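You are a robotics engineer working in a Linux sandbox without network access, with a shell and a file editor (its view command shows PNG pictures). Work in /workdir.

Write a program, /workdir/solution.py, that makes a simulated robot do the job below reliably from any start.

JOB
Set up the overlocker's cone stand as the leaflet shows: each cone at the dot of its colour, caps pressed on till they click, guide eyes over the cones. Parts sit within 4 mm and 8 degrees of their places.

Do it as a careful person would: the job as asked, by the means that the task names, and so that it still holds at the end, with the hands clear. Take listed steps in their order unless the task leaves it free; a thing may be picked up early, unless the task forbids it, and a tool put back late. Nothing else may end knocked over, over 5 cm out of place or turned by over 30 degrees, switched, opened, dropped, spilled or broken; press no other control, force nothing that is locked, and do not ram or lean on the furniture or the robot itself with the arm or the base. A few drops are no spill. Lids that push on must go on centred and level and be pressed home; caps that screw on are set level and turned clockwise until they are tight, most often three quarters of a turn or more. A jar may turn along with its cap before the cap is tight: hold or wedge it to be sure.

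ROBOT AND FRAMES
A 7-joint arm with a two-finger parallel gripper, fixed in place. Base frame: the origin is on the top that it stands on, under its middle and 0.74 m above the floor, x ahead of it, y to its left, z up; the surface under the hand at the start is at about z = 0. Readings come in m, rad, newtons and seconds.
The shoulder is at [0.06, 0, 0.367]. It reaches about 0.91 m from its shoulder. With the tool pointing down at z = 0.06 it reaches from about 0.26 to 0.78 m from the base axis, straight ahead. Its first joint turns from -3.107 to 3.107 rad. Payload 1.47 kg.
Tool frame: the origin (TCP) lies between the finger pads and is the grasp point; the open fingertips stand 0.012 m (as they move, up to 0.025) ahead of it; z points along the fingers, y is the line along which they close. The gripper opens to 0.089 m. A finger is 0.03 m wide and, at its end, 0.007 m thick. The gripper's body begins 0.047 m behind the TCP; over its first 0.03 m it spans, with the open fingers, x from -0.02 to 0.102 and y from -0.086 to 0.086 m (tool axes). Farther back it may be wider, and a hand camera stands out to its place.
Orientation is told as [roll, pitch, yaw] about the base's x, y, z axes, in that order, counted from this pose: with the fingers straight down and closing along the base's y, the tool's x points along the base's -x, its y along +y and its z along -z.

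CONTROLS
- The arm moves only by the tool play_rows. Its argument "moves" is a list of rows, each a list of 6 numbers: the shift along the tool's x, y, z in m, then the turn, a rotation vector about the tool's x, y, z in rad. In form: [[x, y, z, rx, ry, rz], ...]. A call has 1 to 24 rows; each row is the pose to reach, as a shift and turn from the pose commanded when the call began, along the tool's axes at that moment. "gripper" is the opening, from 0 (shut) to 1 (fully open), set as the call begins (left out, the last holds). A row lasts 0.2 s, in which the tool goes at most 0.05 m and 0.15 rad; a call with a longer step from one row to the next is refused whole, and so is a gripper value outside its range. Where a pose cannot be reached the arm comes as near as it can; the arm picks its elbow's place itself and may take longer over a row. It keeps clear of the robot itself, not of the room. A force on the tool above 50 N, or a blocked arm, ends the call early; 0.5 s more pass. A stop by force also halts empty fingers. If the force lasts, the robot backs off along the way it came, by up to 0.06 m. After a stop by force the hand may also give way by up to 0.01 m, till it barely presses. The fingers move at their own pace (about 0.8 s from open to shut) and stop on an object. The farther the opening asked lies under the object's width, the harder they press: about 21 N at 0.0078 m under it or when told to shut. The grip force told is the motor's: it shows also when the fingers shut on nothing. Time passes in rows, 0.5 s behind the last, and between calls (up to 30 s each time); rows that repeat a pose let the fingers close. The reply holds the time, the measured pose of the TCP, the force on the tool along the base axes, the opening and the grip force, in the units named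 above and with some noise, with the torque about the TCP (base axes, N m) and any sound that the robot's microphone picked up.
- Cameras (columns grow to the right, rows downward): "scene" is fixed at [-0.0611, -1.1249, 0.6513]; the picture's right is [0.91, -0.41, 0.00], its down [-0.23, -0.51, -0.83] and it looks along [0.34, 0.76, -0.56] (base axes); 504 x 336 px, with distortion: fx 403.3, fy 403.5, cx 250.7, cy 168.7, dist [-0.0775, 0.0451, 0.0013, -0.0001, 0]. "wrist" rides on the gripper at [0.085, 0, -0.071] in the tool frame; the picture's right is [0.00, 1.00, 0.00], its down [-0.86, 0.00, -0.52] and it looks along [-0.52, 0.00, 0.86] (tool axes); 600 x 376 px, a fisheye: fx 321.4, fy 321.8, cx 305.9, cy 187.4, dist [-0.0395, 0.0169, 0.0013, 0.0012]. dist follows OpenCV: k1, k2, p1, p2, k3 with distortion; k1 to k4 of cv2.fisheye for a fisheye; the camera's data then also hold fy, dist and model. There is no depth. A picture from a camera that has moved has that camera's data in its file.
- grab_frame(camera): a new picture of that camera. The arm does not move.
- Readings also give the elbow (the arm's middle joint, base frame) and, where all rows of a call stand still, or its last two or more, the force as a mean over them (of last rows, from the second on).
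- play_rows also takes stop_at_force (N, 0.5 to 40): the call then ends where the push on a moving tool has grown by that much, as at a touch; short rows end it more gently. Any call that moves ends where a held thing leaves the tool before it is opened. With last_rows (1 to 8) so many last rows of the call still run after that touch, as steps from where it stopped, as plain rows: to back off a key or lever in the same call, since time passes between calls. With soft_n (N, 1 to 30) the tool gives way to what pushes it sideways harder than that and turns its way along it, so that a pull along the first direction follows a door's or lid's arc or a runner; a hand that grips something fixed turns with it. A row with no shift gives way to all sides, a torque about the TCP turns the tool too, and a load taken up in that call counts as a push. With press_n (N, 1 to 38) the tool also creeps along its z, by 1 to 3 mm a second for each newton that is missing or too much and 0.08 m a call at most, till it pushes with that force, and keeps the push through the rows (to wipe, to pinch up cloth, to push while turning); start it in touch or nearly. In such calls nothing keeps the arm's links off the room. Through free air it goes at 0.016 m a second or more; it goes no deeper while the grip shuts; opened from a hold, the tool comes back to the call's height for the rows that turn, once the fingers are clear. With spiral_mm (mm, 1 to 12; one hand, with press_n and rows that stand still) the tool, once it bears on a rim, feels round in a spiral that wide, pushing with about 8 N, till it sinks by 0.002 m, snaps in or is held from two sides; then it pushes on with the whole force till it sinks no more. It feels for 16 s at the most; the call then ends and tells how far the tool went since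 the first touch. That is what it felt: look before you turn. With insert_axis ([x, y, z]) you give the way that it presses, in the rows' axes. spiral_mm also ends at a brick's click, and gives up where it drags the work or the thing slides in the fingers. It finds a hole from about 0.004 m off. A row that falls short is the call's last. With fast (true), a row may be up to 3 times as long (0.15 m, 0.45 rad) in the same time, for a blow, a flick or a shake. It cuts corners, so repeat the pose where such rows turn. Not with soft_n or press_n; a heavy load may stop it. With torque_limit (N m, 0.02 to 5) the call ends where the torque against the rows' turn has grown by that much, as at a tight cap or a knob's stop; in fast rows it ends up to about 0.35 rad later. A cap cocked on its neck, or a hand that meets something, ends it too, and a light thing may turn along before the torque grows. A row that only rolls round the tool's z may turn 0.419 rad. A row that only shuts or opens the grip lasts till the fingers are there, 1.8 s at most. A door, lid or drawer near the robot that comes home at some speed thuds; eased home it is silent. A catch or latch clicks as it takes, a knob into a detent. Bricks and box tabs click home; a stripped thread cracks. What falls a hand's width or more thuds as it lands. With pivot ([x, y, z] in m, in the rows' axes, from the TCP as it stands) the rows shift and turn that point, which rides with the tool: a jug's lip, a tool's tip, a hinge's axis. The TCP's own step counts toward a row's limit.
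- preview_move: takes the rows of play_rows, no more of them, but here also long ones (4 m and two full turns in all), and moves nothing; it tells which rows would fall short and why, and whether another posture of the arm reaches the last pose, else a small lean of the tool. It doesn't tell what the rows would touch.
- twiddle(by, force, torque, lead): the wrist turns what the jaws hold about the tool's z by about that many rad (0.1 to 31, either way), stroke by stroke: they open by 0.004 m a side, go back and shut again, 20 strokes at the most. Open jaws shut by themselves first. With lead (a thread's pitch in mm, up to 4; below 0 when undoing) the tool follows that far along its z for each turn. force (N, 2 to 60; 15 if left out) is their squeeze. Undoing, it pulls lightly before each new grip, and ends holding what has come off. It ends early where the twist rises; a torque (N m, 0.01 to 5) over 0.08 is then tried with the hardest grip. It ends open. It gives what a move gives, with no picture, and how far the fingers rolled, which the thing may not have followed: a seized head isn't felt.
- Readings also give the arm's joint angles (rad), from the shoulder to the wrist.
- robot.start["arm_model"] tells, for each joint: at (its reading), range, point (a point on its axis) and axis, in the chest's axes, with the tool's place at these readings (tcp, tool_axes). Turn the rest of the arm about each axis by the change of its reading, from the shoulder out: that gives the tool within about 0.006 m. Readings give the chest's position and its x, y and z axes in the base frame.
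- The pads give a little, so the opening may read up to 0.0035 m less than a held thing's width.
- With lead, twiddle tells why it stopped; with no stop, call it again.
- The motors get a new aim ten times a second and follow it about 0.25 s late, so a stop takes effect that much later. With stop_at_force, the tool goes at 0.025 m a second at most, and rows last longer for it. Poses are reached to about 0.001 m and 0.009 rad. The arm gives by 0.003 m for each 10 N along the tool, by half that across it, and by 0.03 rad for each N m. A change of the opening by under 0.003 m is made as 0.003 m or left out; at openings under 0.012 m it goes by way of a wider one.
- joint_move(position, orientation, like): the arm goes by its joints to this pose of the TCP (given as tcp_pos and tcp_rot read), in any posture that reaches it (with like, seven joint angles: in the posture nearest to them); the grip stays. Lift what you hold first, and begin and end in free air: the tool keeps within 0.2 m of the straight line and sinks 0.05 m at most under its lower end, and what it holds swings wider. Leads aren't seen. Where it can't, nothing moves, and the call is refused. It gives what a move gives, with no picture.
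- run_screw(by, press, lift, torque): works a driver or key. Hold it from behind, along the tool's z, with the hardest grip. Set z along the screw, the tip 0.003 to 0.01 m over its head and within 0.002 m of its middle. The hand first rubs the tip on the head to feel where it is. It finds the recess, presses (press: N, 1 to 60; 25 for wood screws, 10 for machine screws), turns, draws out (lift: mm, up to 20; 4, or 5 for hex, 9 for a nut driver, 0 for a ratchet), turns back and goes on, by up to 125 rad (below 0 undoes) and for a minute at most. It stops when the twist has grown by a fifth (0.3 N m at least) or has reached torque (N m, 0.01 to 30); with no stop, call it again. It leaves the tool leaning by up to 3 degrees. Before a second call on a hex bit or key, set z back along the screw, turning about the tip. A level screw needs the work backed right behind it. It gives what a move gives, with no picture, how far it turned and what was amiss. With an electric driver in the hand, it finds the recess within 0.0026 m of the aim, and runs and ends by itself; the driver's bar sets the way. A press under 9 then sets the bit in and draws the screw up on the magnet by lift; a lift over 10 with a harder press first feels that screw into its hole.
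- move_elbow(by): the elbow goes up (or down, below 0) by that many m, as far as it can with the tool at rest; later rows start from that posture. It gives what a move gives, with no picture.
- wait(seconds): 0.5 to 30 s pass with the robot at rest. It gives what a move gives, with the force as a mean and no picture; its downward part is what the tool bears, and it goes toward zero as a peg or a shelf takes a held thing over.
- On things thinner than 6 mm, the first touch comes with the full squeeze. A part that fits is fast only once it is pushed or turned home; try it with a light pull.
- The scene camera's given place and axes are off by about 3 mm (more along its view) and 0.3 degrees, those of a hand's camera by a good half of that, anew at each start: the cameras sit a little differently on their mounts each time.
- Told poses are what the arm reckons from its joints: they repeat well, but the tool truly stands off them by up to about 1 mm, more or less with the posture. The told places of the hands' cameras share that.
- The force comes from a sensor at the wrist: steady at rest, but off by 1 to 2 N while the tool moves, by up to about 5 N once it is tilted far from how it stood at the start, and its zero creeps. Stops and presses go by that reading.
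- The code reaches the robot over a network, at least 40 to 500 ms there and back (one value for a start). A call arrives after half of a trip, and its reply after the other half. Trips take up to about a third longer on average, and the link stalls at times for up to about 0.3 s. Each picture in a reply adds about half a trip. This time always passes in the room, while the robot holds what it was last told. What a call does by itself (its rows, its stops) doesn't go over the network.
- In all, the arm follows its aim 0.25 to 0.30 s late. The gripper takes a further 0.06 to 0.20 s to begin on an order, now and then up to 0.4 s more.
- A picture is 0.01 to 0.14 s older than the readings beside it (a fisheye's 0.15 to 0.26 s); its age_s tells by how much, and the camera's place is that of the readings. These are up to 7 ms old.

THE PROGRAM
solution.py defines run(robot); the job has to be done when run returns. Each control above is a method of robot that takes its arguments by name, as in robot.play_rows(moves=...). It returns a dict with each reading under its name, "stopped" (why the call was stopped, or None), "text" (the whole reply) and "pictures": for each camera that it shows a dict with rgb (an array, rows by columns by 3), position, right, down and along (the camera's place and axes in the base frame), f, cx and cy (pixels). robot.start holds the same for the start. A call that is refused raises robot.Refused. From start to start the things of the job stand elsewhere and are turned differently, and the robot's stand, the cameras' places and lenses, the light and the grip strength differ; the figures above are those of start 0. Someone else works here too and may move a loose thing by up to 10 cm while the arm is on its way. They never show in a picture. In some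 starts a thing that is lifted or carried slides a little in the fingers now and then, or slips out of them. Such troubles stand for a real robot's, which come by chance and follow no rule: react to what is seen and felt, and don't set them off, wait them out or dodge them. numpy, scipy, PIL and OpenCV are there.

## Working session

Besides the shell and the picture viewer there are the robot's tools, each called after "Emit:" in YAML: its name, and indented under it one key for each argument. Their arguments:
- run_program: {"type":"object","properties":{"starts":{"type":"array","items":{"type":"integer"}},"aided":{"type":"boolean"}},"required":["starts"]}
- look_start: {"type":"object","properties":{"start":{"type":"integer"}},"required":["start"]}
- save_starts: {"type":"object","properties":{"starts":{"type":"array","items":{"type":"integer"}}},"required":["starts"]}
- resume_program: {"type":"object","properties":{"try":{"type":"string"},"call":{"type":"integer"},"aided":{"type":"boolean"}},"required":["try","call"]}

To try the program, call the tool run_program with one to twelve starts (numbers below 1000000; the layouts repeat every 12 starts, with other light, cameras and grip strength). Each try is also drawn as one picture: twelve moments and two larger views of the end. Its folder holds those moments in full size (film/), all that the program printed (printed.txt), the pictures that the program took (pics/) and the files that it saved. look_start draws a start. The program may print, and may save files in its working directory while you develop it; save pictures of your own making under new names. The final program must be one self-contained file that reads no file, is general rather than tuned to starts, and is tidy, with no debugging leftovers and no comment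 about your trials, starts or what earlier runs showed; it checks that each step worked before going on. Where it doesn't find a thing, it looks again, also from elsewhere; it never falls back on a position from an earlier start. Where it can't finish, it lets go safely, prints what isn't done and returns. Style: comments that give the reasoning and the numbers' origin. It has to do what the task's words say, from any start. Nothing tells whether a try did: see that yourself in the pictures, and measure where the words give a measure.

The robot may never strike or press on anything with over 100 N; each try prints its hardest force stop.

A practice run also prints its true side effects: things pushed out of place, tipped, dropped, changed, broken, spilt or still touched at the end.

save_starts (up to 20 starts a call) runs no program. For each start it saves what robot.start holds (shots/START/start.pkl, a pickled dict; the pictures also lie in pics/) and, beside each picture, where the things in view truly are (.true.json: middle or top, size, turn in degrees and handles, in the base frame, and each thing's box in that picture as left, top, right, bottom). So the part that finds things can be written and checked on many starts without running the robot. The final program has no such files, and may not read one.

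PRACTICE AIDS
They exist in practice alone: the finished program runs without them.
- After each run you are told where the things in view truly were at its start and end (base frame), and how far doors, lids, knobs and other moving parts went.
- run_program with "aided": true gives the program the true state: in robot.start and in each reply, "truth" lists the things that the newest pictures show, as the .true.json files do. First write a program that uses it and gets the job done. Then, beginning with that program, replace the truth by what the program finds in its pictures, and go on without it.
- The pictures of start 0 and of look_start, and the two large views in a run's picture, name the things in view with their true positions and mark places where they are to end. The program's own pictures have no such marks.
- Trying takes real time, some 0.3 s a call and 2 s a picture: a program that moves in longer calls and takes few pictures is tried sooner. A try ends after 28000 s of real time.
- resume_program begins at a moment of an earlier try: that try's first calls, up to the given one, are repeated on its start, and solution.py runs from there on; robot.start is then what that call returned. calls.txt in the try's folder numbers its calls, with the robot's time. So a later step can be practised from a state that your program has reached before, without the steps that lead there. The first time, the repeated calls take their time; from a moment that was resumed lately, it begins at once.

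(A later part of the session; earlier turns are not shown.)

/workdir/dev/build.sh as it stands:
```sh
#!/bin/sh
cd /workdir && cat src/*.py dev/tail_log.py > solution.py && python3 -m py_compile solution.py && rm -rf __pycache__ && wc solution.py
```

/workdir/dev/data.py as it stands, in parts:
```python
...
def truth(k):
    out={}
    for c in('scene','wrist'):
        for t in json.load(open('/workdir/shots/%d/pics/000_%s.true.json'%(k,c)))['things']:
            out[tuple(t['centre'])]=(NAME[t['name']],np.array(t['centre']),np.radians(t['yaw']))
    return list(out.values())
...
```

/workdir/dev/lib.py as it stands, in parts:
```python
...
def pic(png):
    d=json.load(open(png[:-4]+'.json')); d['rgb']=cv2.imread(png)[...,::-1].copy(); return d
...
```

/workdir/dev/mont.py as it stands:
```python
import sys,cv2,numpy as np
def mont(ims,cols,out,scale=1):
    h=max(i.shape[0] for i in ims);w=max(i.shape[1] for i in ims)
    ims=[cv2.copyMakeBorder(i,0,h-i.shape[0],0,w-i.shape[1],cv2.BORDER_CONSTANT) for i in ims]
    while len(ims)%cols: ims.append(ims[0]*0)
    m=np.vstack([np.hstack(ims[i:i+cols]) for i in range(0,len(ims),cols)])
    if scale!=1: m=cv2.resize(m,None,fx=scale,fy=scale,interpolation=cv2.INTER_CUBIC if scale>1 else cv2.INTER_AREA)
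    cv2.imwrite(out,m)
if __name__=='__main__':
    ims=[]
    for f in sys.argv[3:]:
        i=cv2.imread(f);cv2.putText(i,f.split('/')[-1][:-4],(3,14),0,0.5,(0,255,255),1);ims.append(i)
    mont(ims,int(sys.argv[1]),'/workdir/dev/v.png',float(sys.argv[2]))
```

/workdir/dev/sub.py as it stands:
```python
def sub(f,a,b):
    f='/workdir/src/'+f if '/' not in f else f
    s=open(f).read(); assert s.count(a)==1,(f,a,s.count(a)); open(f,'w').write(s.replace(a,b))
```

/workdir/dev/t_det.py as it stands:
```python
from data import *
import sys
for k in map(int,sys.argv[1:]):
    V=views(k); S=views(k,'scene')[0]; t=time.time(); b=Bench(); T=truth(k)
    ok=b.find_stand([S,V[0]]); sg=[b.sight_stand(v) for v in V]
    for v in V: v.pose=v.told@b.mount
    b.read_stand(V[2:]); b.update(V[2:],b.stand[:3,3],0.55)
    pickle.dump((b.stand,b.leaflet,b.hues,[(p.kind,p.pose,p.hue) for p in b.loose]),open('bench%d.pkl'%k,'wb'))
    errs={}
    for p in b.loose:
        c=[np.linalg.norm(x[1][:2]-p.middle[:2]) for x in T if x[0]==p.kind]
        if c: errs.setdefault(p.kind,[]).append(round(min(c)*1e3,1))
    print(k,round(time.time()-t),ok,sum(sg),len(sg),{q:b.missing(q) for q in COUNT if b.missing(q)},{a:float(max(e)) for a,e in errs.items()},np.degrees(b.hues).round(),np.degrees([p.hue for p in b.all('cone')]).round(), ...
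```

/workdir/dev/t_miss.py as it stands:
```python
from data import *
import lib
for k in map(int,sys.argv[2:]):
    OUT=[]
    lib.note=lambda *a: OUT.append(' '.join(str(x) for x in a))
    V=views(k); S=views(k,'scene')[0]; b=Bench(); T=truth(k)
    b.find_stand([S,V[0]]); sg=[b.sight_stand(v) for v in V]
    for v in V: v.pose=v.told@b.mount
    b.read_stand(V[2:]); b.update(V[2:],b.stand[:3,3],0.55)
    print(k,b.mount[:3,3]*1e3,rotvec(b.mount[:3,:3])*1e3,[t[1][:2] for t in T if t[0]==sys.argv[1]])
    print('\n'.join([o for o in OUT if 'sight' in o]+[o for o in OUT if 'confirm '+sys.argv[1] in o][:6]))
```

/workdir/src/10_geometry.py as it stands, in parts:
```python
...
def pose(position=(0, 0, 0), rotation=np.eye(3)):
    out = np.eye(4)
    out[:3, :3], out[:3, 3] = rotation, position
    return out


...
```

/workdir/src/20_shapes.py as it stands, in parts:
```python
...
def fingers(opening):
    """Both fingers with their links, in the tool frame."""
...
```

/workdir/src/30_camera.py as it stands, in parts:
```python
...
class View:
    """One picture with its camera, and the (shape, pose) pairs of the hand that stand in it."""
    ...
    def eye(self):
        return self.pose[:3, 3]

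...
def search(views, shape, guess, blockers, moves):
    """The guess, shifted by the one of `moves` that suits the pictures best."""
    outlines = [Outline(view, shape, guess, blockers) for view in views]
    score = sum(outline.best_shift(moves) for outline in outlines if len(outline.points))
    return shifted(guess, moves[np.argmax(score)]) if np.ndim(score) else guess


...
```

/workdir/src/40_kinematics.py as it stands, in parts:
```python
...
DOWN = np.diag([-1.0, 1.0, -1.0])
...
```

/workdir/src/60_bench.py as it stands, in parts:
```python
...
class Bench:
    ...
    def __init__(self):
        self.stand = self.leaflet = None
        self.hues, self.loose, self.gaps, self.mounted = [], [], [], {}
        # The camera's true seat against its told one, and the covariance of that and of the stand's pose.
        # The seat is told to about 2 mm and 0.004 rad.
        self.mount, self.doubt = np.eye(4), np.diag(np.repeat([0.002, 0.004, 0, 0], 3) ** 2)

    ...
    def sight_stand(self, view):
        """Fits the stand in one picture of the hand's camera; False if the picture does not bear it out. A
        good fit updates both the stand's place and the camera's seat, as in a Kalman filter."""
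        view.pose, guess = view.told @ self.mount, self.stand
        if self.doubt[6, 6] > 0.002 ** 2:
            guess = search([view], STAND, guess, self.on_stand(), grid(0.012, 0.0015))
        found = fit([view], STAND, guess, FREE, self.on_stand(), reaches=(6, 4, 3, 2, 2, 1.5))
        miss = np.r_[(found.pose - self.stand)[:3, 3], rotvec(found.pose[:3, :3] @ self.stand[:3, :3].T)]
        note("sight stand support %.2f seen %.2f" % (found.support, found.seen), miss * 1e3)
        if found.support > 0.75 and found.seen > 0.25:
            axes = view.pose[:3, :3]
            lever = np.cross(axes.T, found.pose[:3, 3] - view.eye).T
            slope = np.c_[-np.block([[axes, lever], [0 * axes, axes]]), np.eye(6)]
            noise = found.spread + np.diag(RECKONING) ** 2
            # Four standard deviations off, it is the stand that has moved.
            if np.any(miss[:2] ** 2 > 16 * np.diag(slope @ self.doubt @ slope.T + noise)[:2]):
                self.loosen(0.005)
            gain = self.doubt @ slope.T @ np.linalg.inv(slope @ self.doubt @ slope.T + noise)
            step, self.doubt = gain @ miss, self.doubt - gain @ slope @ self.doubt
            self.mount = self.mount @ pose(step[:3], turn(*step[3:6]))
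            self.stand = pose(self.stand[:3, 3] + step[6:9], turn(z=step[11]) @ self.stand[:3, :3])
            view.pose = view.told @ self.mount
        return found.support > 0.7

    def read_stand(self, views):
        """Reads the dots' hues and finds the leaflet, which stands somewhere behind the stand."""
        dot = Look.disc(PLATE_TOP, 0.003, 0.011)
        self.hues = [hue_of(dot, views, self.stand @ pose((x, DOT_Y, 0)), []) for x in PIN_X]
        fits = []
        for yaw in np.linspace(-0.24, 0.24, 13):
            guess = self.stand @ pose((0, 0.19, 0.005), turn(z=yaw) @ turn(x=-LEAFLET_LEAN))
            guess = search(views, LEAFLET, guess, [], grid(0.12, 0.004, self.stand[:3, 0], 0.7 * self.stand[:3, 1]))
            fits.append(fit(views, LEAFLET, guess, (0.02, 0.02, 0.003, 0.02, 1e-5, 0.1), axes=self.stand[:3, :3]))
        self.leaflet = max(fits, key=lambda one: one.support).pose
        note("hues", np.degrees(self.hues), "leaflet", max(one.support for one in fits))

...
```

```bash
cd /workdir/dev && python3 - <<'E'
from sub import sub
sub('60_bench.py','''        guess = self.stand
        if self.doubt''','''        view.pose, guess = view.told @ self.mount, self.stand
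        if self.doubt''')
E
(python3 t_det.py 0 1 2 3 4 5 > o1.txt 2>&1 & python3 t_det.py 6 7 8 9 10 11 > o2.txt 2>&1; wait); cut -c1-118 o1.txt o2.txt; python3 t_miss.py holder 8 11 3 | grep -v -E "sight|like 0.0" | cut -c1-90; ./build.sh
```

```text
0 11 True 6 6 {} {'cone': 1.4, 'bar': 0.6, 'pad': 0.6, 'holder': 0.6, 'cap': 196.4, 'mast': 0.7} [ 115. -141.    5.  -
1 11 True 6 6 {} {'cone': 0.6, 'bar': 1.3, 'pad': 1.5, 'holder': 1.3, 'cap': 252.6, 'mast': 0.6} [ 114. -139.    5.  -
2 12 True 6 6 {} {'cone': 1.4, 'bar': 0.6, 'pad': 1.8, 'holder': 0.7, 'cap': 89.9, 'mast': 1.0} [ 115. -140.    3.  -8
3 12 True 6 6 {} {'cone': 1.6, 'bar': 1.7, 'pad': 0.6, 'holder': 1.5, 'cap': 198.3, 'mast': 0.6} [ 113. -140.    3.  -
4 12 True 6 6 {} {'cone': 1.2, 'bar': 1.9, 'pad': 2.0, 'holder': 2.0, 'cap': 104.0, 'mast': 1.6} [ 117. -143.    7.  -
5 12 True 6 6 {} {'cone': 1.1, 'bar': 0.6, 'pad': 1.2, 'holder': 1.0, 'cap': 284.9, 'mast': 1.1} [ 115. -138.    3.  -
6 11 True 6 6 {} {'cone': 1.7, 'bar': 0.4, 'pad': 1.3, 'holder': 1.2, 'cap': 204.9, 'mast': 1.0} [ 115. -140.    3.  -
7 9 True 6 6 {} {'cone': 2.2, 'bar': 0.7, 'pad': 1.1, 'holder': 1.7, 'cap': 152.8, 'mast': 0.4} [ 114. -142.    4.  -7
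8 11 True 6 6 {} {'cone': 0.9, 'bar': 1.3, 'pad': 1.8, 'holder': 1.5, 'cap': 241.7, 'mast': 1.8} [ 113. -139.    2.  -
9 12 True 6 6 {} {'cone': 1.3, 'bar': 1.4, 'pad': 0.8, 'holder': 0.9, 'cap': 275.3, 'mast': 1.0} [ 115. -141.    4.  -
10 11 True 6 6 {} {'cone': 0.9, 'bar': 0.8, 'pad': 1.4, 'holder': 0.6, 'cap': 270.1, 'mast': 0.7} [ 113. -137.    6.  
11 12 True 6 6 {} {'cone': 1.1, 'bar': 0.9, 'pad': 1.6, 'holder': 1.7, 'cap': 82.7, 'mast': 1.7} [ 112. -140.    5.  -
8 [ 0.2551 -0.6024  5.6257] [-1.9692  0.8971  0.6392] [array([ 0.344, -0.079]), array([ 0.
   confirm holder [0.2287 0.0217] moved 4.4 2 support 0.72 like 0.85
   confirm holder [ 0.5528 -0.4188] moved 3.9 3 support 0.77 like 0.87
   confirm holder [ 0.3432 -0.078 ] moved 6.1 2 support 0.79 like 0.78
   confirm holder [ 0.6269 -0.3521] moved 3.6 2 support 0.74 like 0.73
11 [ 1.1091  0.9032 -0.3062] [-1.0473  2.9546 -2.4648] [array([ 0.21 , -0.123]), array([ 0
   confirm holder [ 0.2107 -0.1229] moved 7.0 2 support 0.87 like 0.72
   confirm holder [ 0.1221 -0.5695] moved 0.9 3 support 0.92 like 0.80
   confirm holder [ 0.1624 -0.6391] moved 1.4 3 support 0.83 like 0.80
   confirm holder [ 0.1338 -0.1682] moved 6.1 1 support 0.88 like 0.68
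3 [ 1.1722 -1.5695 -2.2098] [-1.8796  3.3763 -0.2555] [array([ 0.071, -0.204]), array([ 0.
   confirm holder [ 0.0704 -0.2042] moved 0.9 1 support 0.74 like 0.89
   confirm holder [ 0.0656 -0.5195] moved 2.6 2 support 0.77 like 0.89
   confirm holder [ 0.141  -0.5919] moved 2.5 3 support 0.77 like 0.91
   confirm holder [ 0.158  -0.0569] moved 4.5 2 support 0.66 like 0.55
 1512  9894 79478 solution.py
```

```bash
cd /workdir/dev && python3 - <<'E'
from sub import sub
sub('60_bench.py','''        # The seat is told to about 2 mm and 0.004 rad.
        self.mount, self.doubt = np.eye(4), np.diag(np.repeat([0.002, 0.004, 0, 0], 3) ** 2)''','''        # The seat is told to about 2 mm, twice that along the view, and 0.004 rad.
        self.mount, self.doubt = np.eye(4), np.diag([0.002, 0.002] + [0.004] * 4 + [0] * 6) ** 2''')
E
./build.sh
```

```text
 1512  9904 79510 solution.py
```

Emit:
run_program:
  starts: [1,2,3]
  aided: true

```text
start 1: the program ran to its end; ended at 457 s after 230 calls; force stops 0; side effects: none; picture: runs/009_start1/film.png
truly, at the start (base frame, m): felt pad middle [0.545, 0.243, 0.004], turned -151.0 degrees; cone holder middle [0.517, 0.313, 0.019], turned -115.0 degrees; thread cone middle [0.398, -0.208, 0.038], turned -151.0 degrees; felt pad middle [0.31, -0.089, 0.004], turned -133.0 degrees; cone holder middle [0.255, -0.038, 0.019], turned -168.0 degrees; thread cone middle [0.303, -0.255, 0.038], turned -145.0 degrees; felt pad middle [0.681, 0.27, 0.004], turned -160.0 degrees; cone holder middle [0.631, 0.326, 0.019], turned -164.0 degrees; thread cone middle [0.667, 0.146, 0.038], turned -120.0 degrees; felt pad middle [0.341, -0.162, 0.004], turned -134.0 degrees; cone holder middle [0.206, -0.105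, 0.019], turned -166.0 degrees; thread cone middle [0.736, 0.194, 0.038], turned -150.0 degrees; mast middle [0.181, -0.222, 0.106], turned -140.0 degrees; thread guide bar middle [0.337, 0.133, 0.009], turned -143.0 degrees; cone cap middle [0.603, 0.451, 0.01], turned -136.0 degrees; cone cap middle [0.676, 0.381, 0.01], turned -126.0 degrees
truly, at the end (base frame, m): felt pad middle [0.535, 0.112, 0.018], turned -166.0 degrees; thread cone middle [0.535, 0.112, 0.06], turned -106.0 degrees; felt pad middle [0.485, 0.061, 0.018], turned -124.0 degrees; thread cone middle [0.485, 0.061, 0.06], turned -85.0 degrees; felt pad middle [0.383, -0.041, 0.018], turned -161.0 degrees; cone holder middle [0.382, -0.041, 0.041], turned 166.0 degrees; thread cone middle [0.433, 0.01, 0.06], turned -135.0 degrees; felt pad middle [0.433, 0.01, 0.018], turned -90.0 degrees; thread cone middle [0.657, 0.219, 0.038], turned -150.0 degrees; mast middle [0.181, -0.222, 0.106], turned -140.0 degrees; thread guide bar middle [0.337, 0.133, 0.009], turned -143.0 degrees; cone cap middle [0.603, 0.451, 0.01], turned -136.0 degrees; cone cap middle [0.676, 0.381, 0.01], turned -126.0 degrees; cone cap middle [0.735, 0.321, 0.01], turned -164.0 degrees; cone cap middle [0.826, 0.177, 0.01], turned -149.0 degrees; leaflet middle [0.693, -0.118, 0.133], turned -141.0 degrees
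cone on pin 4: the fingers did not shut on the part
cone on pin 4: the stand is not to be seen
cone on pin 4: the stand is not to be seen
cone on pin 4: the stand is not to be seen
cone on pin 4: the stand is not to be seen
cone on pin 4: the stand is not to be seen
Giving up: cone on pin 4 failed 6 times
Not done: cone on pin 4, cap on pin 1, cap on pin 2, cap on pin 3, cap on pin 4, mast, bar

start 2: the program ran to its end; ended at 940 s after 443 calls; force stops 0; side effects: none; picture: runs/009_start2/film.png
truly, at the start (base frame, m): felt pad middle [0.385, 0.02, 0.004], turned -45.0 degrees; cone holder middle [0.284, -0.051, 0.019], turned -25.0 degrees; thread cone middle [0.749, -0.214, 0.038], turned -37.0 degrees; felt pad middle [0.542, -0.269, 0.004], turned -82.0 degrees; cone holder middle [0.651, -0.323, 0.019], turned -51.0 degrees; thread cone middle [0.807, -0.293, 0.038], turned -22.0 degrees; felt pad middle [0.327, 0.117, 0.004], turned -70.0 degrees; cone holder middle [0.215, -0.027, 0.019], turned -63.0 degrees; thread cone middle [0.441, 0.082, 0.038], turned -51.0 degrees; felt pad middle [0.704, -0.286, 0.004], turned -57.0 degrees; cone holder middle [0.629, -0.391, 0.019], turned -80.0 degrees; thread cone middle [0.417, 0.213, 0.038], turned -57.0 degrees; mast middle [0.692, -0.502, 0.106], turned -55.0 degrees; thread guide bar middle [0.381, -0.181, 0.009], turned -19.0 degrees; cone cap middle [0.188, 0.079, 0.01], turned -37.0 degrees; cone cap middle [0.21, 0.2, 0.01], turned -34.0 degrees
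truly, at the end (base frame, m): thread cone middle [0.45, -0.032, 0.06], turned -23.0 degrees; thread cone middle [0.5, -0.084, 0.06], turned -23.0 degrees; felt pad middle [0.6, -0.187, 0.018], turned -95.0 degrees; thread cone middle [0.551, -0.136, 0.06], turned -83.0 degrees; thread cone middle [0.6, -0.188, 0.06], turned -118.0 degrees; mast middle [0.556, -0.08, 0.114], turned -46.0 degrees; thread guide bar middle [0.541, -0.095, 0.209], turned -46.0 degrees; cone cap middle [0.5, -0.083, 0.109], turned -82.0 degrees; cone cap middle [0.6, -0.187, 0.109], turned -112.0 degrees; cone cap middle [0.45, -0.031, 0.109], turned -54.0 degrees; cone cap middle [0.55, -0.135, 0.109], turned -93.0 degrees; stand base middle [0.529, -0.106, 0.058], turned -46.0 degrees; leaflet middle [0.683, 0.102, 0.133], turned -43.0 degrees
pad on pin 3: the arm stopped on its way
pad on pin 4: the part is not to be seen in its place
The cone stand is set up.

start 3: the program ran to its end; ended at 874 s after 539 calls; force stops 0; side effects: cs mast is still touched; picture: runs/009_start3/film.png
truly, at the start (base frame, m): felt pad middle [0.314, -0.14, 0.004], turned -93.0 degrees; cone holder middle [0.071, -0.204, 0.019], turned -127.0 degrees; thread cone middle [0.364, -0.569, 0.038], turned -118.0 degrees; felt pad middle [0.268, -0.579, 0.004], turned -84.0 degrees; cone holder middle [0.142, -0.591, 0.019], turned -112.0 degrees; thread cone middle [0.431, -0.673, 0.038], turned -89.0 degrees; felt pad middle [0.266, -0.034, 0.004], turned -107.0 degrees; cone holder middle [0.159, -0.057, 0.019], turned -79.0 degrees; thread cone middle [0.418, -0.237, 0.038], turned -80.0 degrees; felt pad middle [0.343, -0.648, 0.004], turned -90.0 degrees; cone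 holder middle [0.067, -0.519, 0.019], turned -57.0 degrees; thread cone middle [0.42, -0.143, 0.038], turned -94.0 degrees; mast middle [0.288, -0.757, 0.106], turned -84.0 degrees; thread guide bar middle [0.201, -0.409, 0.009], turned -89.0 degrees; cone cap middle [0.179, 0.082, 0.01], turned -76.0 degrees; cone cap middle [0.151, 0.0, 0.01], turned -105.0 degrees
truly, at the end (base frame, m): felt pad middle [0.299, -0.242, 0.018], turned -113.0 degrees; thread cone middle [0.298, -0.242, 0.06], turned -104.0 degrees; felt pad middle [0.298, -0.314, 0.018], turned -106.0 degrees; thread cone middle [0.298, -0.314, 0.06], turned -120.0 degrees; felt pad middle [0.297, -0.458, 0.018], turned -153.0 degrees; thread cone middle [0.297, -0.387, 0.06], turned -111.0 degrees; felt pad middle [0.298, -0.386, 0.018], turned -80.0 degrees; thread cone middle [0.297, -0.458, 0.06], turned -140.0 degrees; mast middle [0.338, -0.348, 0.133], turned -90.0 degrees; thread guide bar middle [0.201, -0.409, 0.009], turned -89.0 degrees; cone cap middle [0.297, -0.458, 0.109], turned -166.0 degrees; cone cap middle [0.298, -0.314, 0.109], turned -150.0 degrees; cone cap middle [0.297, -0.386, 0.109], turned 156.0 degrees; cone cap middle [0.299, -0.242, 0.109], turned -107.0 degrees; stand base middle [0.303, -0.35, 0.058], turned -91.0 degrees; leaflet middle [0.578, -0.388, 0.133], turned -93.0 degrees
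holder on pin 4: the part is not to be seen in its place
holder on pin 4: no holder is to be seen where the hand can take it
holder on pin 4: no holder is to be seen where the hand can take it
holder on pin 4: no holder is to be seen where the hand can take it
holder on pin 4: no holder is to be seen where the hand can take it
mast: the part keeps sliding in the fingers
mast: the part could not be brought to its place
mast: the part could not be brought to its place
mast: the part could not be brought to its place
mast: the part could not be brought to its place
mast: the part could not be brought to its place
Giving up: mast failed 6 times
Not done: mast, bar
```

```bash
cd /workdir && cat > dev/ctx.sh <<'E'
#!/bin/sh
# ctx.sh folder nth before after
n=$(grep -n '^!!' /workdir/runs/$1/log.txt | sed -n "$2p" | cut -d: -f1)
sed -n "$((n-$3)),$((n+$4))p" /workdir/runs/$1/log.txt | sed -E "s/ q \[[^]]*\]//; s/\{'every row is in reach': ''\}/ok/; s/play_rows/rows/; s/grab_frame \{'camera': '([a-z]*)'\}/pic \1/" | grep -v "preview_move  ok" | cut -c1-${5:-190}
E
chmod +x dev/ctx.sh; dev/ctx.sh 009_start1 1 14 26
```

```text
  221 rows 8  441.9 [0.4327, 0.0095, 0.195] [-0.005, -0.005, 3.142] F [-0.22, 0.02, 0.13] w 0.0515 0.0  
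  222 pic wrist 
seated ('cone', 2) support 0.83 seen 0.85 [ 0.2179 -0.2059  0.0908] 0.008167801075945648
  224 rows 14 {'gripper': 0.641} 446.3 [0.7357, 0.1925, 0.1597] [-0.002, -0.004, -2.881] F [0.1, 0.08, -0.39] w 0.0563 0.0  
== fetch cone [0.7356 0.1925 0.    ] [ 0.2776  0.7025  0.0595 -0.0158  0.      0.    ]
  225 pic wrist 
   confirm cone [0.7357 0.193 ] moved 0.5 1 support 0.91 like 0.75
   confirm cap [0.7356 0.3207] moved 0.7 1 support 0.83 like 0.38
  226 rows 2  447.9 [0.736, 0.1927, 0.1102] [-0.002, -0.002, -2.881] F [0.4, 0.1, 0.5] w 0.0563 0.1  
  227 rows 13 {'stop_at_force': 4} 451.3 [0.7354, 0.1934, 0.0595] [-0.003, -0.004, -2.881] F [0.0, -0.2, -0.1] w 0.0563 0.1  
  228 rows 2 {'gripper': 0.382} 452.8 [0.7353, 0.1933, 0.0593] [-0.003, -0.004, -2.881] F [0.09, -0.2, 0.28] w 0.0336 0.1  
  229 rows 2 {'gripper': 0.641} 454.3 [0.7353, 0.1933, 0.0593] [-0.003, -0.004, -2.881] F [0.1, -0.22, 0.3] w 0.0577 0.1  
  230 rows 7  456.5 [0.7357, 0.1928, 0.1637] [-0.003, -0.002, -2.881] F [0.0, 0.0, 0.1] w 0.0577 0.1  
!! setback cone on pin 4 the fingers did not shut on the part
no route True [ 0.2782  0.45    0.36   -0.0164 -0.      0.    ]
no route True [ 0.1996  0.4727  0.3225 -1.7113 -0.3809  0.    ]
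no route True [ 0.1745  0.4336  0.3222 -0.8862 -0.386   0.    ]
no route True [ 0.0884  0.4156  0.3225 -0.     -0.3802  0.    ]
no route True [-0.0229  0.4727  0.3225  1.7113 -0.3809  0.    ]
no route True [ 0.0022  0.4336  0.3222  0.8862 -0.386   0.    ]
no route True [ 0.0884  0.4156  0.3225 -0.     -0.3802  0.    ]
no route True [-0.      0.4431  0.3192  0.     -0.4474  0.    ]
no route True [-0.      0.4431  0.3192  0.     -0.4474  0.    ]
no route True [-0.      0.4431  0.3192  0.     -0.4474  0.    ]
no route True [ 0.7     0.4431  0.3192 -0.     -0.4474  0.    ]
no route True [ 0.7     0.4431  0.3192 -0.     -0.4474  0.    ]
no route True [ 0.7     0.4431  0.3192 -0.     -0.4474  0.    ]
no route True [-0.7     0.4431  0.3192  0.     -0.4474  0.    ]
no route True [-0.7     0.4431  0.3192  0.     -0.4474  0.    ]
no route True [-0.7     0.4431  0.3192  0.     -0.4474  0.    ]
no route True [ 1.4     0.4431  0.3192  0.     -0.4474  0.    ]
no route True [ 1.4     0.4431  0.3192  0.     -0.4474  0.    ]
no route True [ 1.4     0.4431  0.3192  0.     -0.4474  0.    ]
no route True [-1.4     0.4431  0.3192  0.     -0.4474  0.    ]
no route True [-1.4     0.4431  0.3192  0.     -0.4474  0.    ]
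no route True [-1.4     0.4431  0.3192  0.     -0.4474  0.    ]
no route True [ 2.1     0.4431  0.3192  0.     -0.4474  0.    ]
no route True [ 2.1     0.4431  0.3192  0.     -0.4474  0.    ]
no route True [ 2.1     0.4431  0.3192  0.     -0.4474  0.    ]
no route True [-2.1     0.4431  0.3192  0.     -0.4474  0.    ]
```

```bash
cd /workdir && dev/ctx.sh 009_start2 1 9 3 260; echo ......; dev/ctx.sh 009_start2 2 22 14
```

```text
   confirm cone [ 0.7482 -0.2139] moved 0.7 1 support 0.94 like 0.90
  63 rows 2  117.9 [0.7026, -0.2862, 0.0742] [0.0, 0.002, -3.141] F [0.1, 0.0, 0.1] w 0.0635 0.0  
  64 rows 13 {'stop_at_force': 4} 121.2 [0.703, -0.2856, 0.024] [0.0, 0.004, -3.141] F [0.0, -0.2, 0.1] w 0.0635 0.0  
  65 rows 2 {'gripper': 0.454} 123.3 [0.7035, -0.2861, 0.0254] [0.003, -0.005, -3.142] F [-0.42, 0.27, 1.66] w 0.0423 5.3  
  66 pic wrist 
in hand first: support 0.77 seen 0.75 [-1.2576  0.8186  2.1497] [ 0.0057 -0.0507  0.0039]
  67 rows 5  125.5 [0.703, -0.2859, 0.0884] [0.003, -0.003, -3.142] F [0.2, -0.1, 0.0] w 0.0423 5.2  
  69 rows 13  128.2 [0.6505, -0.2208, 0.2004] [0.007, -0.003, 3.042] F [0.1, 0.2, -0.2] w 0.04 0.0 stopped in row 6: the held thing left the tool; the commanded pose is now the measured one {'heard': 'thud', 'stopped in row 6': 'the held thing left the tool; t
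!! setback pad on pin 3 the arm stopped on its way
  70 rows 2 {'gripper': 0.646} 129.8 [0.6507, -0.2212, 0.2007] [0.007, -0.003, 3.04] F [0.13, -0.02, 0.07] w 0.0571 0.0  
  71 rows 4  131.4 [0.6505, -0.2207, 0.2507] [0.007, -0.003, 3.04] F [0.1, 0.1, 0.0] w 0.0571 0.0  
......
  104 rows 2  210.7 [0.3332, 0.1185, 0.0757] [0.0, -0.201, -2.883] F [0.2, 0.2, -0.5] w 0.0632 0.0  
  105 rows 13 {'stop_at_force': 4} 214.0 [0.324, 0.1163, 0.0274] [-0.002, -0.199, -2.883] F [0.4, 0.1, -0.4] w 0.0632 0.1  
  106 rows 2 {'gripper': 0.454} 215.6 [0.3242, 0.1164, 0.0282] [0.0, -0.197, -2.875] F [0.24, 0.15, 1.03] w 0.0423 6.0  
  107 pic wrist 
in hand first: support 0.87 seen 0.75 [-3.0974  0.9775  2.5676] [ 0.011  -0.0324 -0.0024]
  108 rows 5  217.8 [0.3354, 0.1188, 0.0896] [-0.002, -0.199, -2.875] F [0.2, 0.2, -0.5] w 0.0423 5.9  
  110 rows 18  222.7 [0.603, -0.1835, 0.162] [0.003, -0.197, 2.883] F [0.72, -0.39, -0.18] w 0.0423 5.3  
== place pad [ 0.6055 -0.183   0.0142] [-0.3239  0.5734  0.0764  0.0685  0.197   0.    ] foot 0.04820056853064828
  111 pic wrist 
in hand: support 0.84 seen 0.75 px 1.7 [ 1.5894 -0.1916 -1.166 ] [-0.0032 -0.0099 -0.0031]
sight stand support 0.95 seen 0.44 [ -2.1124  -1.4592   0.0338   1.7895  -0.7374 -10.9117]
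pin off [-2.7047 -2.3149  0.0678]
  112 rows 2  224.3 [0.6009, -0.1847, 0.1485] [-0.005, -0.203, 2.883] F [0.6, -0.2, -0.2] w 0.0423 4.8  
  113 rows 13 {'stop_at_force': 3.0} 227.9 [0.6008, -0.1839, 0.1254] [-0.007, -0.201, 2.885] F [1.0, 0.7, -0.5] w 0.0423 5.2 stopped in row 13: the force on the tool changed by as much as wa
foot [-0.1898  1.127  48.9922]
  114 rows 4 {'press_n': 5, 'spiral_mm': 4} 252.1 [0.5977, -0.1853, 0.0678] [-0.002, -0.178, 2.855] F [0.51, 0.21, 3.3] w 0.0423 5.5  {'the tool went since the first touch': [-0.0033, -0.001
spiral [-2.716  -0.642  -8.5584]
  115 rows 2 {'gripper': 0.646} 254.2 [0.5977, -0.185, 0.0679] [-0.002, -0.175, 2.855] F [0.68, -0.52, 0.15] w 0.058 0.0  
  116 rows 7  256.4 [0.5974, -0.1857, 0.1584] [-0.005, -0.185, 2.855] F [0.51, -0.23, -0.1] w 0.058 0.1  
  117 pic wrist 
seated ('pad', 3) support 0.44 seen 0.84 [-0.638  -2.189   1.6218] 0.00571782281143612
!! setback pad on pin 4 the part is not to be seen in its place
  119 rows 12  260.2 [0.4859, -0.1461, 0.3603] [0.0, -0.004, 2.857] F [-0.11, -0.08, -0.1] w 0.058 0.0  
  120 joint_move 0  261.4 [0.4851, -0.1472, 0.3603] [0.002, -0.002, 2.807] F [0.1, 0.0, 0.1] w 0.058 0.0  
  122 rows 17  265.9 [0.5621, -0.0606, 0.3231] [0.002, 0.377, 1.318] F [0.03, 1.19, -1.79] w 0.058 0.0  
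  123 pic wrist 
  124 preview_move  {'would fall short': 'row 22, 23, 24 (row 22: joint 7 at its end (1 is at the shoulder); short by 0.002 m and 0.733 rad; another posture of the arm reaches the last pose)
no route False [-0.3299  0.5061  0.3227  1.7045 -0.3777  0.    ]
  126 rows 18  271.3 [0.5194, -0.1263, 0.3229] [-0.002, 0.456, -2.912] F [0.0, -0.2, 0.2] w 0.058 0.2  
  127 rows 7  273.5 [0.5122, -0.1364, 0.3187] [0.004, 0.462, -2.567] F [0.27, -0.77, 0.46] w 0.058 0.2  
  128 pic wrist 
sight stand support 0.85 seen 0.94 [ -3.0883  -1.957    0.132   -2.8317  -1.8091 -15.557 ]
sight stand support 0.87 seen 0.91 [ 0.2478  0.5604 -0.317   0.1608 -0.2725 -0.9472]
```

```bash
cd /workdir && dev/ctx.sh 009_start3 1 17 34 170 | grep -v -E "rows.*w 0.02[34]|like 0.0"; echo ......; dev/ctx.sh 009_start3 6 26 16 200
```

```text
  162 rows 5  309.0 [0.0662, -0.5191, 0.1152] [0.007, 0.002, 1.569] F [0.0, 0.2, 0.1] w 0.0151 19.4  
  164 rows 12  312.5 [0.2983, -0.4581, 0.186] [0.007, 0.0, 2.093] F [0.18, 0.31, 0.06] w 0.0151 20.4  
== place holder [ 0.2981 -0.4583  0.0222] [-1.0912  0.5167  0.0734  0.0435 -0.002  -0.007 ] foot 0.022199896776697703
  165 pic wrist 
in hand: support 0.85 seen 0.45 px 0.2 [-0.1386  0.0184  0.2782] [0.0008 0.0057 0.    ]
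sight stand support 0.83 seen 0.41 [ 0.3292 -0.8915  0.5382  0.1823  0.581   0.5719]
pin off [ 0.3274 -0.8748  0.4212]
  166 rows 2  313.9 [0.299, -0.4594, 0.1714] [0.007, 0.0, 2.093] F [0.2, 0.2, 0.3] w 0.0151 19.4  
  167 rows 13 {'stop_at_force': 3.0} 317.4 [0.2995, -0.4596, 0.1486] [0.007, 0.0, 2.093] F [0.1, 0.0, 0.2] w 0.0151 19.7 stopped in row 13: the force on the tool changed 
foot [ 0.7128 -0.2012 75.2015]
  168 rows 4 {'press_n': 5, 'spiral_mm': 4} 335.9 [0.2962, -0.4578, 0.0707] [0.003, 0.016, 2.094] F [0.62, 0.79, 2.45] w 0.0151 19.5 stopped in row 4: it sank and bears a
spiral [-2.0008  0.9912 -2.6985]
  171 pic wrist 
seated ('holder', 3) support 0.46 seen 0.74 [-0.3323  0.3388  0.2565] 0.0336461120507393
!! setback holder on pin 4 the part is not to be seen in its place
  174 joint_move 0  343.8 [0.2665, -0.3996, 0.36] [0.002, 0.002, 2.044] F [0.2, 0.2, 0.2] w 0.0236 0.0  
  177 pic wrist 
  178 preview_move  {'would fall short': 'row 22, 23, 24 (row 22: joint 7 at its end (1 is at the shoulder); short by 0.001 m and 0.646 rad; another posture of the arm re
no route False [-1.0831  0.4824  0.3225  1.7092 -0.38    0.    ]
  182 pic wrist 
sight stand support 0.84 seen 0.84 [-0.4788  0.5378  0.4629 -4.039  -6.9489 -7.9328]
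sight stand support 0.88 seen 0.81 [-0.9597 -0.0101  0.2845 -3.568   1.3996 -3.9635]
seated ('holder', 3) support 0.52 seen 0.58 [-0.8382  0.6906  0.0984] 0.0031553659101365124
   confirm block [ 0.2871 -0.7577] moved 0.7 1 support 0.95 like 0.67
   confirm cone [ 0.4305 -0.6722] moved 0.7 2 support 0.76 like 0.97
   confirm cone [ 0.3639 -0.5691] moved 0.6 2 support 0.75 like 0.75
   confirm cone [ 0.4188 -0.145 ] moved 0.6 2 support 0.82 like 0.92
   confirm cone [ 0.4166 -0.2391] moved 0.7 1 support 0.85 like 0.83
   confirm bar [ 0.2215 -0.4082] moved 0.4 2 support 0.72 like 0.67
   confirm cap [0.2362 0.0659] moved 0.5 2 support 0.93 like 0.75
   confirm cap [ 0.3578 -0.0019] moved 1.0 2 support 0.88 like 0.87
   confirm cap [ 0.1509 -0.0007] moved 0.6 2 support 0.71 like 0.43
missing {'holder': 1}
  186 pic wrist 
......
  523 rows 14 {'gripper': 0.268} 854.2 [0.2831, -0.7188, 0.2885] [0.002, 0.349, 1.67] F [0.34, -0.72, -0.01] w 0.024 0.0  
== fetch mast [ 0.2876 -0.7573  0.006 ] [-1.278   0.7871  0.1945 -0.1911 -0.35   -0.    ]
  524 pic wrist 
   mast 0.97 [ 0.0721 -1.994  -0.1385]
  525 rows 2  855.6 [0.2832, -0.7337, 0.2418] [-0.002, 0.368, 1.669] F [0.2, -0.3, 0.1] w 0.024 0.0  
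  526 rows 13 {'stop_at_force': 4} 858.8 [0.2871, -0.7532, 0.1937] [-0.002, 0.367, 1.677] F [0.2, -0.3, 0.0] w 0.024 0.0  
  527 rows 2 {'gripper': 0.009} 860.3 [0.287, -0.7532, 0.1938] [0.0, 0.367, 1.677] F [0.19, -0.28, 0.01] w 0.01 22.8  
  528 pic wrist 
in hand first: support 0.77 seen 0.50 [-2.4892  2.1827  7.916 ] [-0.0147  0.0204 -0.0014]
  529 rows 7  862.6 [0.2862, -0.7529, 0.2243] [-0.002, 0.367, 1.677] F [0.4, -0.3, -0.5] w 0.01 22.7  
  530 rows 6  864.5 [0.2846, -0.7312, 0.2839] [0.0, 0.367, 1.677] F [0.2, -0.4, -0.4] w 0.01 22.2  
  532 rows 15  868.5 [0.3374, -0.3471, 0.2537] [0.0, 0.347, 1.562] F [0.45, -0.39, -0.65] w 0.01 21.6  
== place mast [ 0.339  -0.35    0.0142] [-0.8936  0.4453  0.2022 -0.6863 -0.3502 -0.0038] foot 0.014199891875982085
  533 pic wrist 
in hand: support 0.60 seen 0.79 px 35.1 [50.0618 -1.8327  0.5267] [0.0253 0.2025 0.0014]
  535 rows 6  871.0 [0.3424, -0.3368, 0.2436] [0.033, 0.155, 1.562] F [0.36, -0.12, -0.11] w 0.01 21.9  
== place mast [ 0.339  -0.35    0.0142] [-0.8742  0.4395  0.192  -0.7076 -0.1477 -0.0288] foot 0.014199891875982112
  536 pic wrist 
in hand: support 0.62 seen 0.88 px 41.2 [-49.9938  -1.2646 -37.4455] [ 0.0115 -0.4185  0.0014]
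  538 rows 8  873.9 [0.342, -0.3247, 0.2175] [0.049, 0.571, 1.585] F [0.19, -0.7, -0.72] w 0.01 21.9  
== place mast [ 0.339  -0.35    0.0142] [-0.8557  0.4301  0.1658 -0.7078 -0.5659 -0.0469] foot 0.014199891875982085
  539 pic wrist 
in hand: support 0.55 seen 1.00 px 64.1 [83.6728  0.2154  7.9579] [-0.0037  0.4443  0.0077]
!! setback mast the part keeps sliding in the fingers
!! setback mast the part could not be brought to its place
!! setback mast the part could not be brought to its place
!! setback mast the part could not be brought to its place
!! setback mast the part could not be brought to its place
!! setback mast the part could not be brought to its place
```

```bash
cd /workdir && cat > dev/summ.py <<'E'
import sys,re,glob,numpy as np
def nums(s): return [float(x) for x in re.findall(r'-?\d+\.\d*(?:e-?\d+)?',s)]
for f in sorted(sum([glob.glob('/workdir/runs/%s*/log.txt'%a) for a in sys.argv[1:]],[])):
    print('#',f.split('/')[-2]); cur=''
    for l in open(f):
        n=nums(l)
        if l.startswith('== fetch'):
            if cur: print(cur)
            cur='%s t%.1f'%(l.split()[2],n[-2])
        elif l.startswith('in hand:'): cur+=' | s%.2f px%.1f (%.1f %.1f %.1f p%.2f)'%(n[0],n[2],n[3],n[4],n[5],n[7])
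        elif l.startswith('pin off'): cur+=' off%.1f'%np.hypot(n[0],n[1])
        elif l.startswith('foot'): cur+=' F%.0f'%n[2]
        elif l.startswith('spiral'): cur+=' S(%.1f,%.1f,%.0f)'%tuple(n[:3])
        elif l.startswith('seated'): cur+=' seat%.2f'%n[0]
        elif l.startswith('pressed'): cur+=' P%s:%.1f:%s'%(l.split()[1],n[2],l.split()[-1])
        elif l.startswith('cap top'): cur+=' top%.1f'%n[2]
        elif l.startswith('!!'): cur+=' !!'
    print(cur[:400])
E
python3 dev/summ.py 009 | cut -c1-200
```

```text
# 009_start1
pad t0.0 | s0.91 px0.7 (-1.3 0.1 1.4 p-0.01) off0.5 F48 S(-0.7,0.7,-7) seat1.00
pad t0.2 | s0.76 px0.8 (1.0 0.2 -1.2 p0.01) off0.6 F49 S(-0.7,0.8,-8) seat0.91
pad t-0.0 | s0.90 px1.3 (-1.1 0.1 1.8 p-0.04) off0.6 F47 S(-0.1,0.8,4) seat1.00
pad t-0.0 | s0.93 px0.8 (-1.4 0.1 1.4 p-0.00) off0.4 F47 S(0.3,0.7,-9) seat0.95
holder t0.0 | s0.97 px0.1 (-0.1 0.0 0.1 p0.00) off0.4 F-1 seat0.80
holder t0.5 | s0.96 px0.5 (0.1 0.2 0.2 p0.02) off0.4 F76 S(-0.7,0.8,13) F8 S(-1.3,0.5,-2) seat0.72
holder t0.5 | s0.99 px0.2 (0.0 0.1 0.1 p0.00) off0.7 F0 seat0.69
holder t0.0 | s0.97 px0.1 (-0.0 0.0 -0.1 p-0.00) off0.1 F-0 seat0.56
cone t0.0 | s0.85 px0.6 (-0.2 0.0 0.7 p0.01) off0.2 F-0 seat0.87
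cone t0.0 | s0.83 px0.5 (-0.1 0.0 0.6 p0.01) off0.2 F0 seat0.88
cone t0.0 | s0.86 px0.4 (0.0 0.0 -0.3 p-0.01) off0.2 F-1 seat0.83
cone t0.0 !! !! !! !! !! !!
# 009_start2
pad t-0.0 | s0.89 px1.2 (0.8 -0.1 -0.4 p-0.02) off0.6 F48 S(-0.5,0.1,-7) seat1.00
pad t0.0 | s0.87 px0.4 (0.1 -0.1 -0.2 p0.01) off1.4 F30 seat0.99
pad t0.0 !! seat0.07
pad t0.0 | s0.87 px0.7 (0.6 0.2 -0.7 p0.01) off0.3 F47 S(-5.1,0.2,-8) seat0.96
pad t0.2 | s0.84 px1.7 (1.6 -0.2 -1.2 p-0.01) off3.6 F49 S(-2.7,-0.6,-9) seat0.44 !! seat1.00
holder t0.3 | s0.99 px0.1 (0.0 -0.1 -0.2 p-0.00) off0.9 F-1 seat0.83
holder t0.0 | s0.95 px2.4 (-0.2 -0.1 -1.2 p0.00) off0.1 F76 S(0.3,0.4,-1) seat0.84
holder t0.0 | s0.93 px0.1 (-0.0 -0.1 0.1 p0.00) off0.2 F13 S(0.4,1.2,-3) seat0.75
holder t0.7 | s0.95 px0.3 (-0.0 -0.1 -0.1 p-0.01) off0.3 F36 S(-2.3,-0.2,-4) seat0.88
cone t-0.2 | s0.91 px1.1 (1.5 -0.3 -0.8 p0.01) off0.2 F-0 seat0.94
cone t-0.5 | s0.96 px0.1 (0.1 -0.0 0.0 p0.00) off0.2 F0 seat0.89
cone t0.0 | s0.93 px1.9 (1.9 -0.3 -0.8 p0.01) off0.5 F-1 seat0.93
cone t0.0 | s0.88 px2.0 (2.1 -0.4 -1.0 p0.01) off0.2 F-1 seat0.96
cap t0.3 | s0.94 px0.6 (-0.0 0.2 0.1 p0.00) off0.8 F1 seat0.87 top0.8 P14:0.3:0 P26:-1.0:1
cap t0.7 | s1.00 px1.1 (0.3 0.4 -0.5 p0.00) off0.6 F15 S(-1.5,1.7,1) seat0.82 top0.4 P14:-0.9:1
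cap t0.5 | s0.98 px0.7 (-0.6 0.2 0.7 p-0.01) off0.8 F14 S(-0.3,0.5,1) seat0.83 top0.6 P14:0.0:0 P26:-1.2:1
cap t0.2 | s0.97 px1.7 (-2.5 -0.2 1.5 p-0.09) off0.3 F14 S(-0.5,0.8,1) seat0.83 top0.3 P14:0.0:0 P26:-0.9:1
mast t-0.5 | s0.97 px1.7 (0.4 -0.2 0.6 p0.00) off0.3 F0 seat0.83
bar t-0.0 | s0.76 px5.7 (-1.7 0.0 4.7 p-0.00) | s0.75 px0.5 (0.2 0.2 -0.1 p0.00) off0.3 F15 S(1.7,-1.2,15) F15 S(1.7,-2.3,15) F15 S(2.3,-3.2,15) F15 | s0.76 px0.3 (0.1 0.1 0.0 p0.00) off0.4 F15 S(1.7,
# 009_start3
pad t0.2 | s0.73 px1.5 (-2.2 -0.0 2.7 p-0.06) off1.0 F50 S(0.1,0.6,8) seat1.00
pad t0.0 | s0.66 px1.1 (0.1 -0.2 0.4 p-0.02) off0.4 F47 S(-1.3,2.4,44) F44 S(-0.6,1.7,-7) seat1.00
pad t-0.2 | s0.77 px1.3 (-1.2 -0.3 1.6 p-0.03) off0.1 F49 S(0.2,0.1,3) seat1.00
pad t0.3 | s0.83 px1.4 (-1.9 -0.3 2.5 p-0.03) off0.8 F51 S(0.6,0.5,-8) seat0.92
holder t0.5 | s0.95 px0.1 (-0.1 -0.0 0.1 p-0.00) off1.1 F-0 seat0.77
holder t0.7 | s0.90 px0.5 (-0.1 0.2 0.0 p-0.01) off0.9 F-0 seat0.66
holder t0.0 | s0.82 px0.2 (-0.3 0.0 0.5 p0.01) off0.6 F-1 seat0.59
holder t0.0 | s0.85 px0.2 (-0.1 0.0 0.3 p0.01) off0.9 F75 S(-2.0,1.0,-3) seat0.46 !! seat0.52 !! seat0.55 !! seat0.55 !! seat0.44 !! seat0.55
cone t0.0 | s0.76 px0.3 (-0.3 0.0 0.2 p0.00) off0.7 F-0 seat0.89
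cone t-0.3 | s0.87 px0.6 (0.8 -0.1 -0.4 p0.00) off0.0 F-0 seat0.83
cone t-0.0 | s0.81 px1.4 (1.6 -0.4 -0.7 p0.01) off0.6 F-1 seat0.87
cone t0.0 | s0.79 px1.9 (2.1 -0.4 -0.7 p0.01) off0.3 F-0 seat0.92
cap t0.2 | s0.81 px1.4 (-0.6 -0.3 -0.2 p-0.03) off0.6 F14 S(0.1,0.2,1) seat0.71 top1.2 P14:0.7:0 P26:-0.4:1
cap t0.7 | s0.99 px1.2 (1.1 -0.1 -2.1 p-0.00) off1.5 F1 seat0.77 top1.2 P14:-0.2:1
cap t0.5 | s0.92 px1.1 (-1.7 0.3 1.6 p-0.03) off1.4 F1 seat0.74 top1.2 P14:0.4:0 P26:-0.6:1
cap t0.7 | s1.00 px1.3 (-0.6 -0.4 0.4 p0.01) off1.1 F1 seat0.74 top1.2 P14:0.5:0 P26:-0.4:1
mast t-0.3 | s0.60 px35.1 (50.1 -1.8 0.5 p0.20) | s0.62 px41.2 (-50.0 -1.3 -37.4 p-0.42) | s0.55 px64.1 (83.7 0.2 8.0 p0.44) !! !! !! !! !! !!
```

```bash
cd /workdir/dev && cat > replay.py <<'E'
from lib import *
import re
def nums(s): return np.array([float(x) for x in re.findall(r'-?\d+\.\d*(?:e-?\d+)?',s)])
class Lazy(dict):
    def __missing__(s,n):
        f,cam,w,tool,head,after,tr=s.info[n]
        v=View(pic(f),[(fingers(w),tool)] if cam=='wrist' else []); v.name=f; v.width=w; v.tool=tool; v.head=head; v.after=after; v.truth=tr; v.n=n
        s[n]=v; return v
def replay(folder):
    """call number -> view with .width, .tool, .after (log lines following), .head (last == line), .truth"""
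    if not folder.startswith('/'): folder='/workdir/runs/'+folder
    fs=sorted(glob.glob(folder+'/pics/*.png'),key=lambda f:int(f.split('/')[-1].split('_')[0])); fs=[f for f in fs if '/000_' not in f]
    out=Lazy(); out.info={}; w=0.0888; head=''; tool=None; after=[]; T={}
    if os.path.exists(folder+'/truth.jsonl'):
        for l in open(folder+'/truth.jsonl'): d=json.loads(l); T[d['n']]=d['truth']
    for l in open(folder+'/log.txt'):
        m=re.search(r' \d+\.\d (\[[^\]]*\]) (\[[^\]]*\]) F .* w ([0-9.]+)',l)
        if m: w=float(m[3]); tool=pose(eval(m[1]),Rotation.from_euler('xyz',eval(m[2])).as_matrix()@DOWN)
        if l.startswith('=='): head=l
        if 'grab_frame' in l and len(out.info)<len(fs):
            n=int(l.split()[0]); after=[]; out.info[n]=(fs[len(out.info)],'wrist' if 'wrist' in l else 'scene',w,tool,head,after,T.get(n))
        else: after.append(l)
    return out
def tr(v,name): 
    T=v.truth['things'] if isinstance(v.truth,dict) else v.truth or []
    return [(t['centre'],t['yaw'],t['tilt']) for t in T if name in t['name']]
def show(V,ns,cols,s=1,g=1.3,box=None,out='v.png'):
    ims=[]
    for n in ns:
        im=V[n].rgb.astype(np.uint8)[...,::-1]
        if box: im=im[box[1]:box[3],box[0]:box[2]]
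        im=(255*(cv2.resize(im,None,fx=s,fy=s,interpolation=cv2.INTER_CUBIC if s>1 else cv2.INTER_AREA)/255.)**(1/g)).astype(np.uint8)
        cv2.putText(im,str(n),(3,14),0,0.5,(0,255,255),1); ims.append(im)
    mont(ims,cols,out)
E
python3 - <<'E'
from replay import *
V=replay('009_start3')
for n in (524,528,533,536,539): print(n,tr(V[n],'mast'),V[n].tool[:3,3])
show(V,[524,528,533,536,539,171],3,1.3,box=(150,0,460,376))
E
grep -A60 "== fetch bar" ../runs/009_start2/log.txt | grep -E "^(foot|spiral|pin|in hand|seated|sight|==|!!)" | cut -c1-150; grep "seated ('mast" ../runs/009_start2/log.txt;  python3 - <<'E'
from replay import *
V=replay('009_start2')
for n in list(V.info)[-9:]: print(n,tr(V[n],'mast'),tr(V[n],'bar'),tr(V[n],'stand'))
E
```

```text
524 [([0.288, -0.757, 0.106], -84.0, 0)] [ 0.2831 -0.7188  0.2885]
528 [([0.288, -0.757, 0.106], -84.0, 0)] [ 0.287  -0.7532  0.1938]
533 [([0.337, -0.35, 0.166], -90.0, 1)] [ 0.3374 -0.3471  0.2537]
536 [([0.34, -0.322, 0.157], -91.0, 12)] [ 0.3424 -0.3368  0.2436]
539 [([0.338, -0.348, 0.133], -90.0, 13)] [ 0.342  -0.3247  0.2175]
== fetch bar [ 0.3868 -0.1618  0.    ] [-0.4597  0.3646  0.028   0.1272 -0.      0.    ]
in hand first: support 0.80 seen 0.27 [0.1086 0.6997 0.9139] [ 0.0075  0.0128 -0.005 ]
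== place bar [ 0.5551 -0.0811  0.2002] [-0.1632  0.5022  0.2283 -0.6382  0.      0.002 ] foot 0.2002005790849507
in hand: support 0.76 seen 0.30 px 5.7 [-1.6859  0.0442  4.7326] [-0.0128 -0.0046 -0.001 ]
== place bar [ 0.5551 -0.0811  0.2002] [-0.1657  0.5032  0.2331 -0.6368 -0.0046  0.0148] foot 0.2002005790849507
in hand: support 0.75 seen 0.29 px 0.5 [ 0.1977  0.1606 -0.0842] [-0.0094  0.0004  0.0002]
sight stand support 1.00 seen 0.12 [ -0.3962   0.1415  -0.0565  13.7893 -10.0564   0.3495]
pin off [-0.3453 -0.0223 -0.1896]
foot [ 0.803  -0.2347 15.1597]
spiral [ 1.6797 -1.1651 15.0588]
foot [ 1.1398 -1.0066 15.0639]
spiral [ 1.7274 -2.3199 15.1597]
foot [ 1.2347 -2.1069 15.1603]
spiral [ 2.3101 -3.228  14.9563]
foot [ 1.6439 -3.1039 15.0639]
== place bar [ 0.5551 -0.0811  0.2002] [-0.1657  0.5032  0.2331 -0.6368 -0.0046  0.0148] foot 0.2002005790849507
in hand: support 0.76 seen 0.29 px 0.3 [0.0961 0.0973 0.0045] [-0.0058  0.0006  0.0001]
sight stand support 1.00 seen 0.12 [ -0.393    0.1427   0.0045  13.6556 -15.0312   1.5645]
pin off [-0.4426 -0.0485 -0.4088]
foot [ 0.4664 -0.4687 15.146 ]
spiral [ 1.6856 -1.3935 14.9393]
foot [ 0.6297 -1.9007 15.1438]
spiral [ 1.1008 -2.2328 15.1397]
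foot [ 1.1864 -2.9413 15.4397]
spiral [ 1.5482 -4.0237 15.2304]
foot [ 0.157  -3.5138 15.1367]
seated ('mast', None) support 0.83 seen 0.83 [-1.7029  0.4775 -0.1094] 0.0469825229428301
seated ('mast', None) support 0.72 seen 0.21 [-0.0384  0.7143 -0.0026] 0.01670722378652449
394 [([0.555, -0.08, 0.114], -46.0, 0)] [([0.381, -0.181, 0.009], -19.0, 0)] []
398 [([0.555, -0.08, 0.114], -46.0, 0)] [([0.38, -0.182, 0.009], -19.0, 0)] []
402 [([0.555, -0.08, 0.114], -46.0, 0)] [([0.541, -0.096, 0.236], -46.0, 0)] []
405 [([0.555, -0.08, 0.114], -46.0, 0)] [([0.542, -0.097, 0.242], -46.0, 1)] []
417 [([0.556, -0.08, 0.114], -46.0, 0)] [([0.542, -0.097, 0.242], -46.0, 1)] []
429 [([0.556, -0.08, 0.114], -46.0, 0)] [([0.542, -0.096, 0.241], -46.0, 1)] []
435 [([0.556, -0.08, 0.114], -46.0, 0)] [([0.541, -0.095, 0.209], -46.0, 0)] []
438 [([0.556, -0.08, 0.114], -46.0, 0)] [([0.541, -0.095, 0.209], -46.0, 0)] []
443 [([0.556, -0.08, 0.114], -46.0, 0)] [([0.541, -0.095, 0.209], -46.0, 0)] []
```

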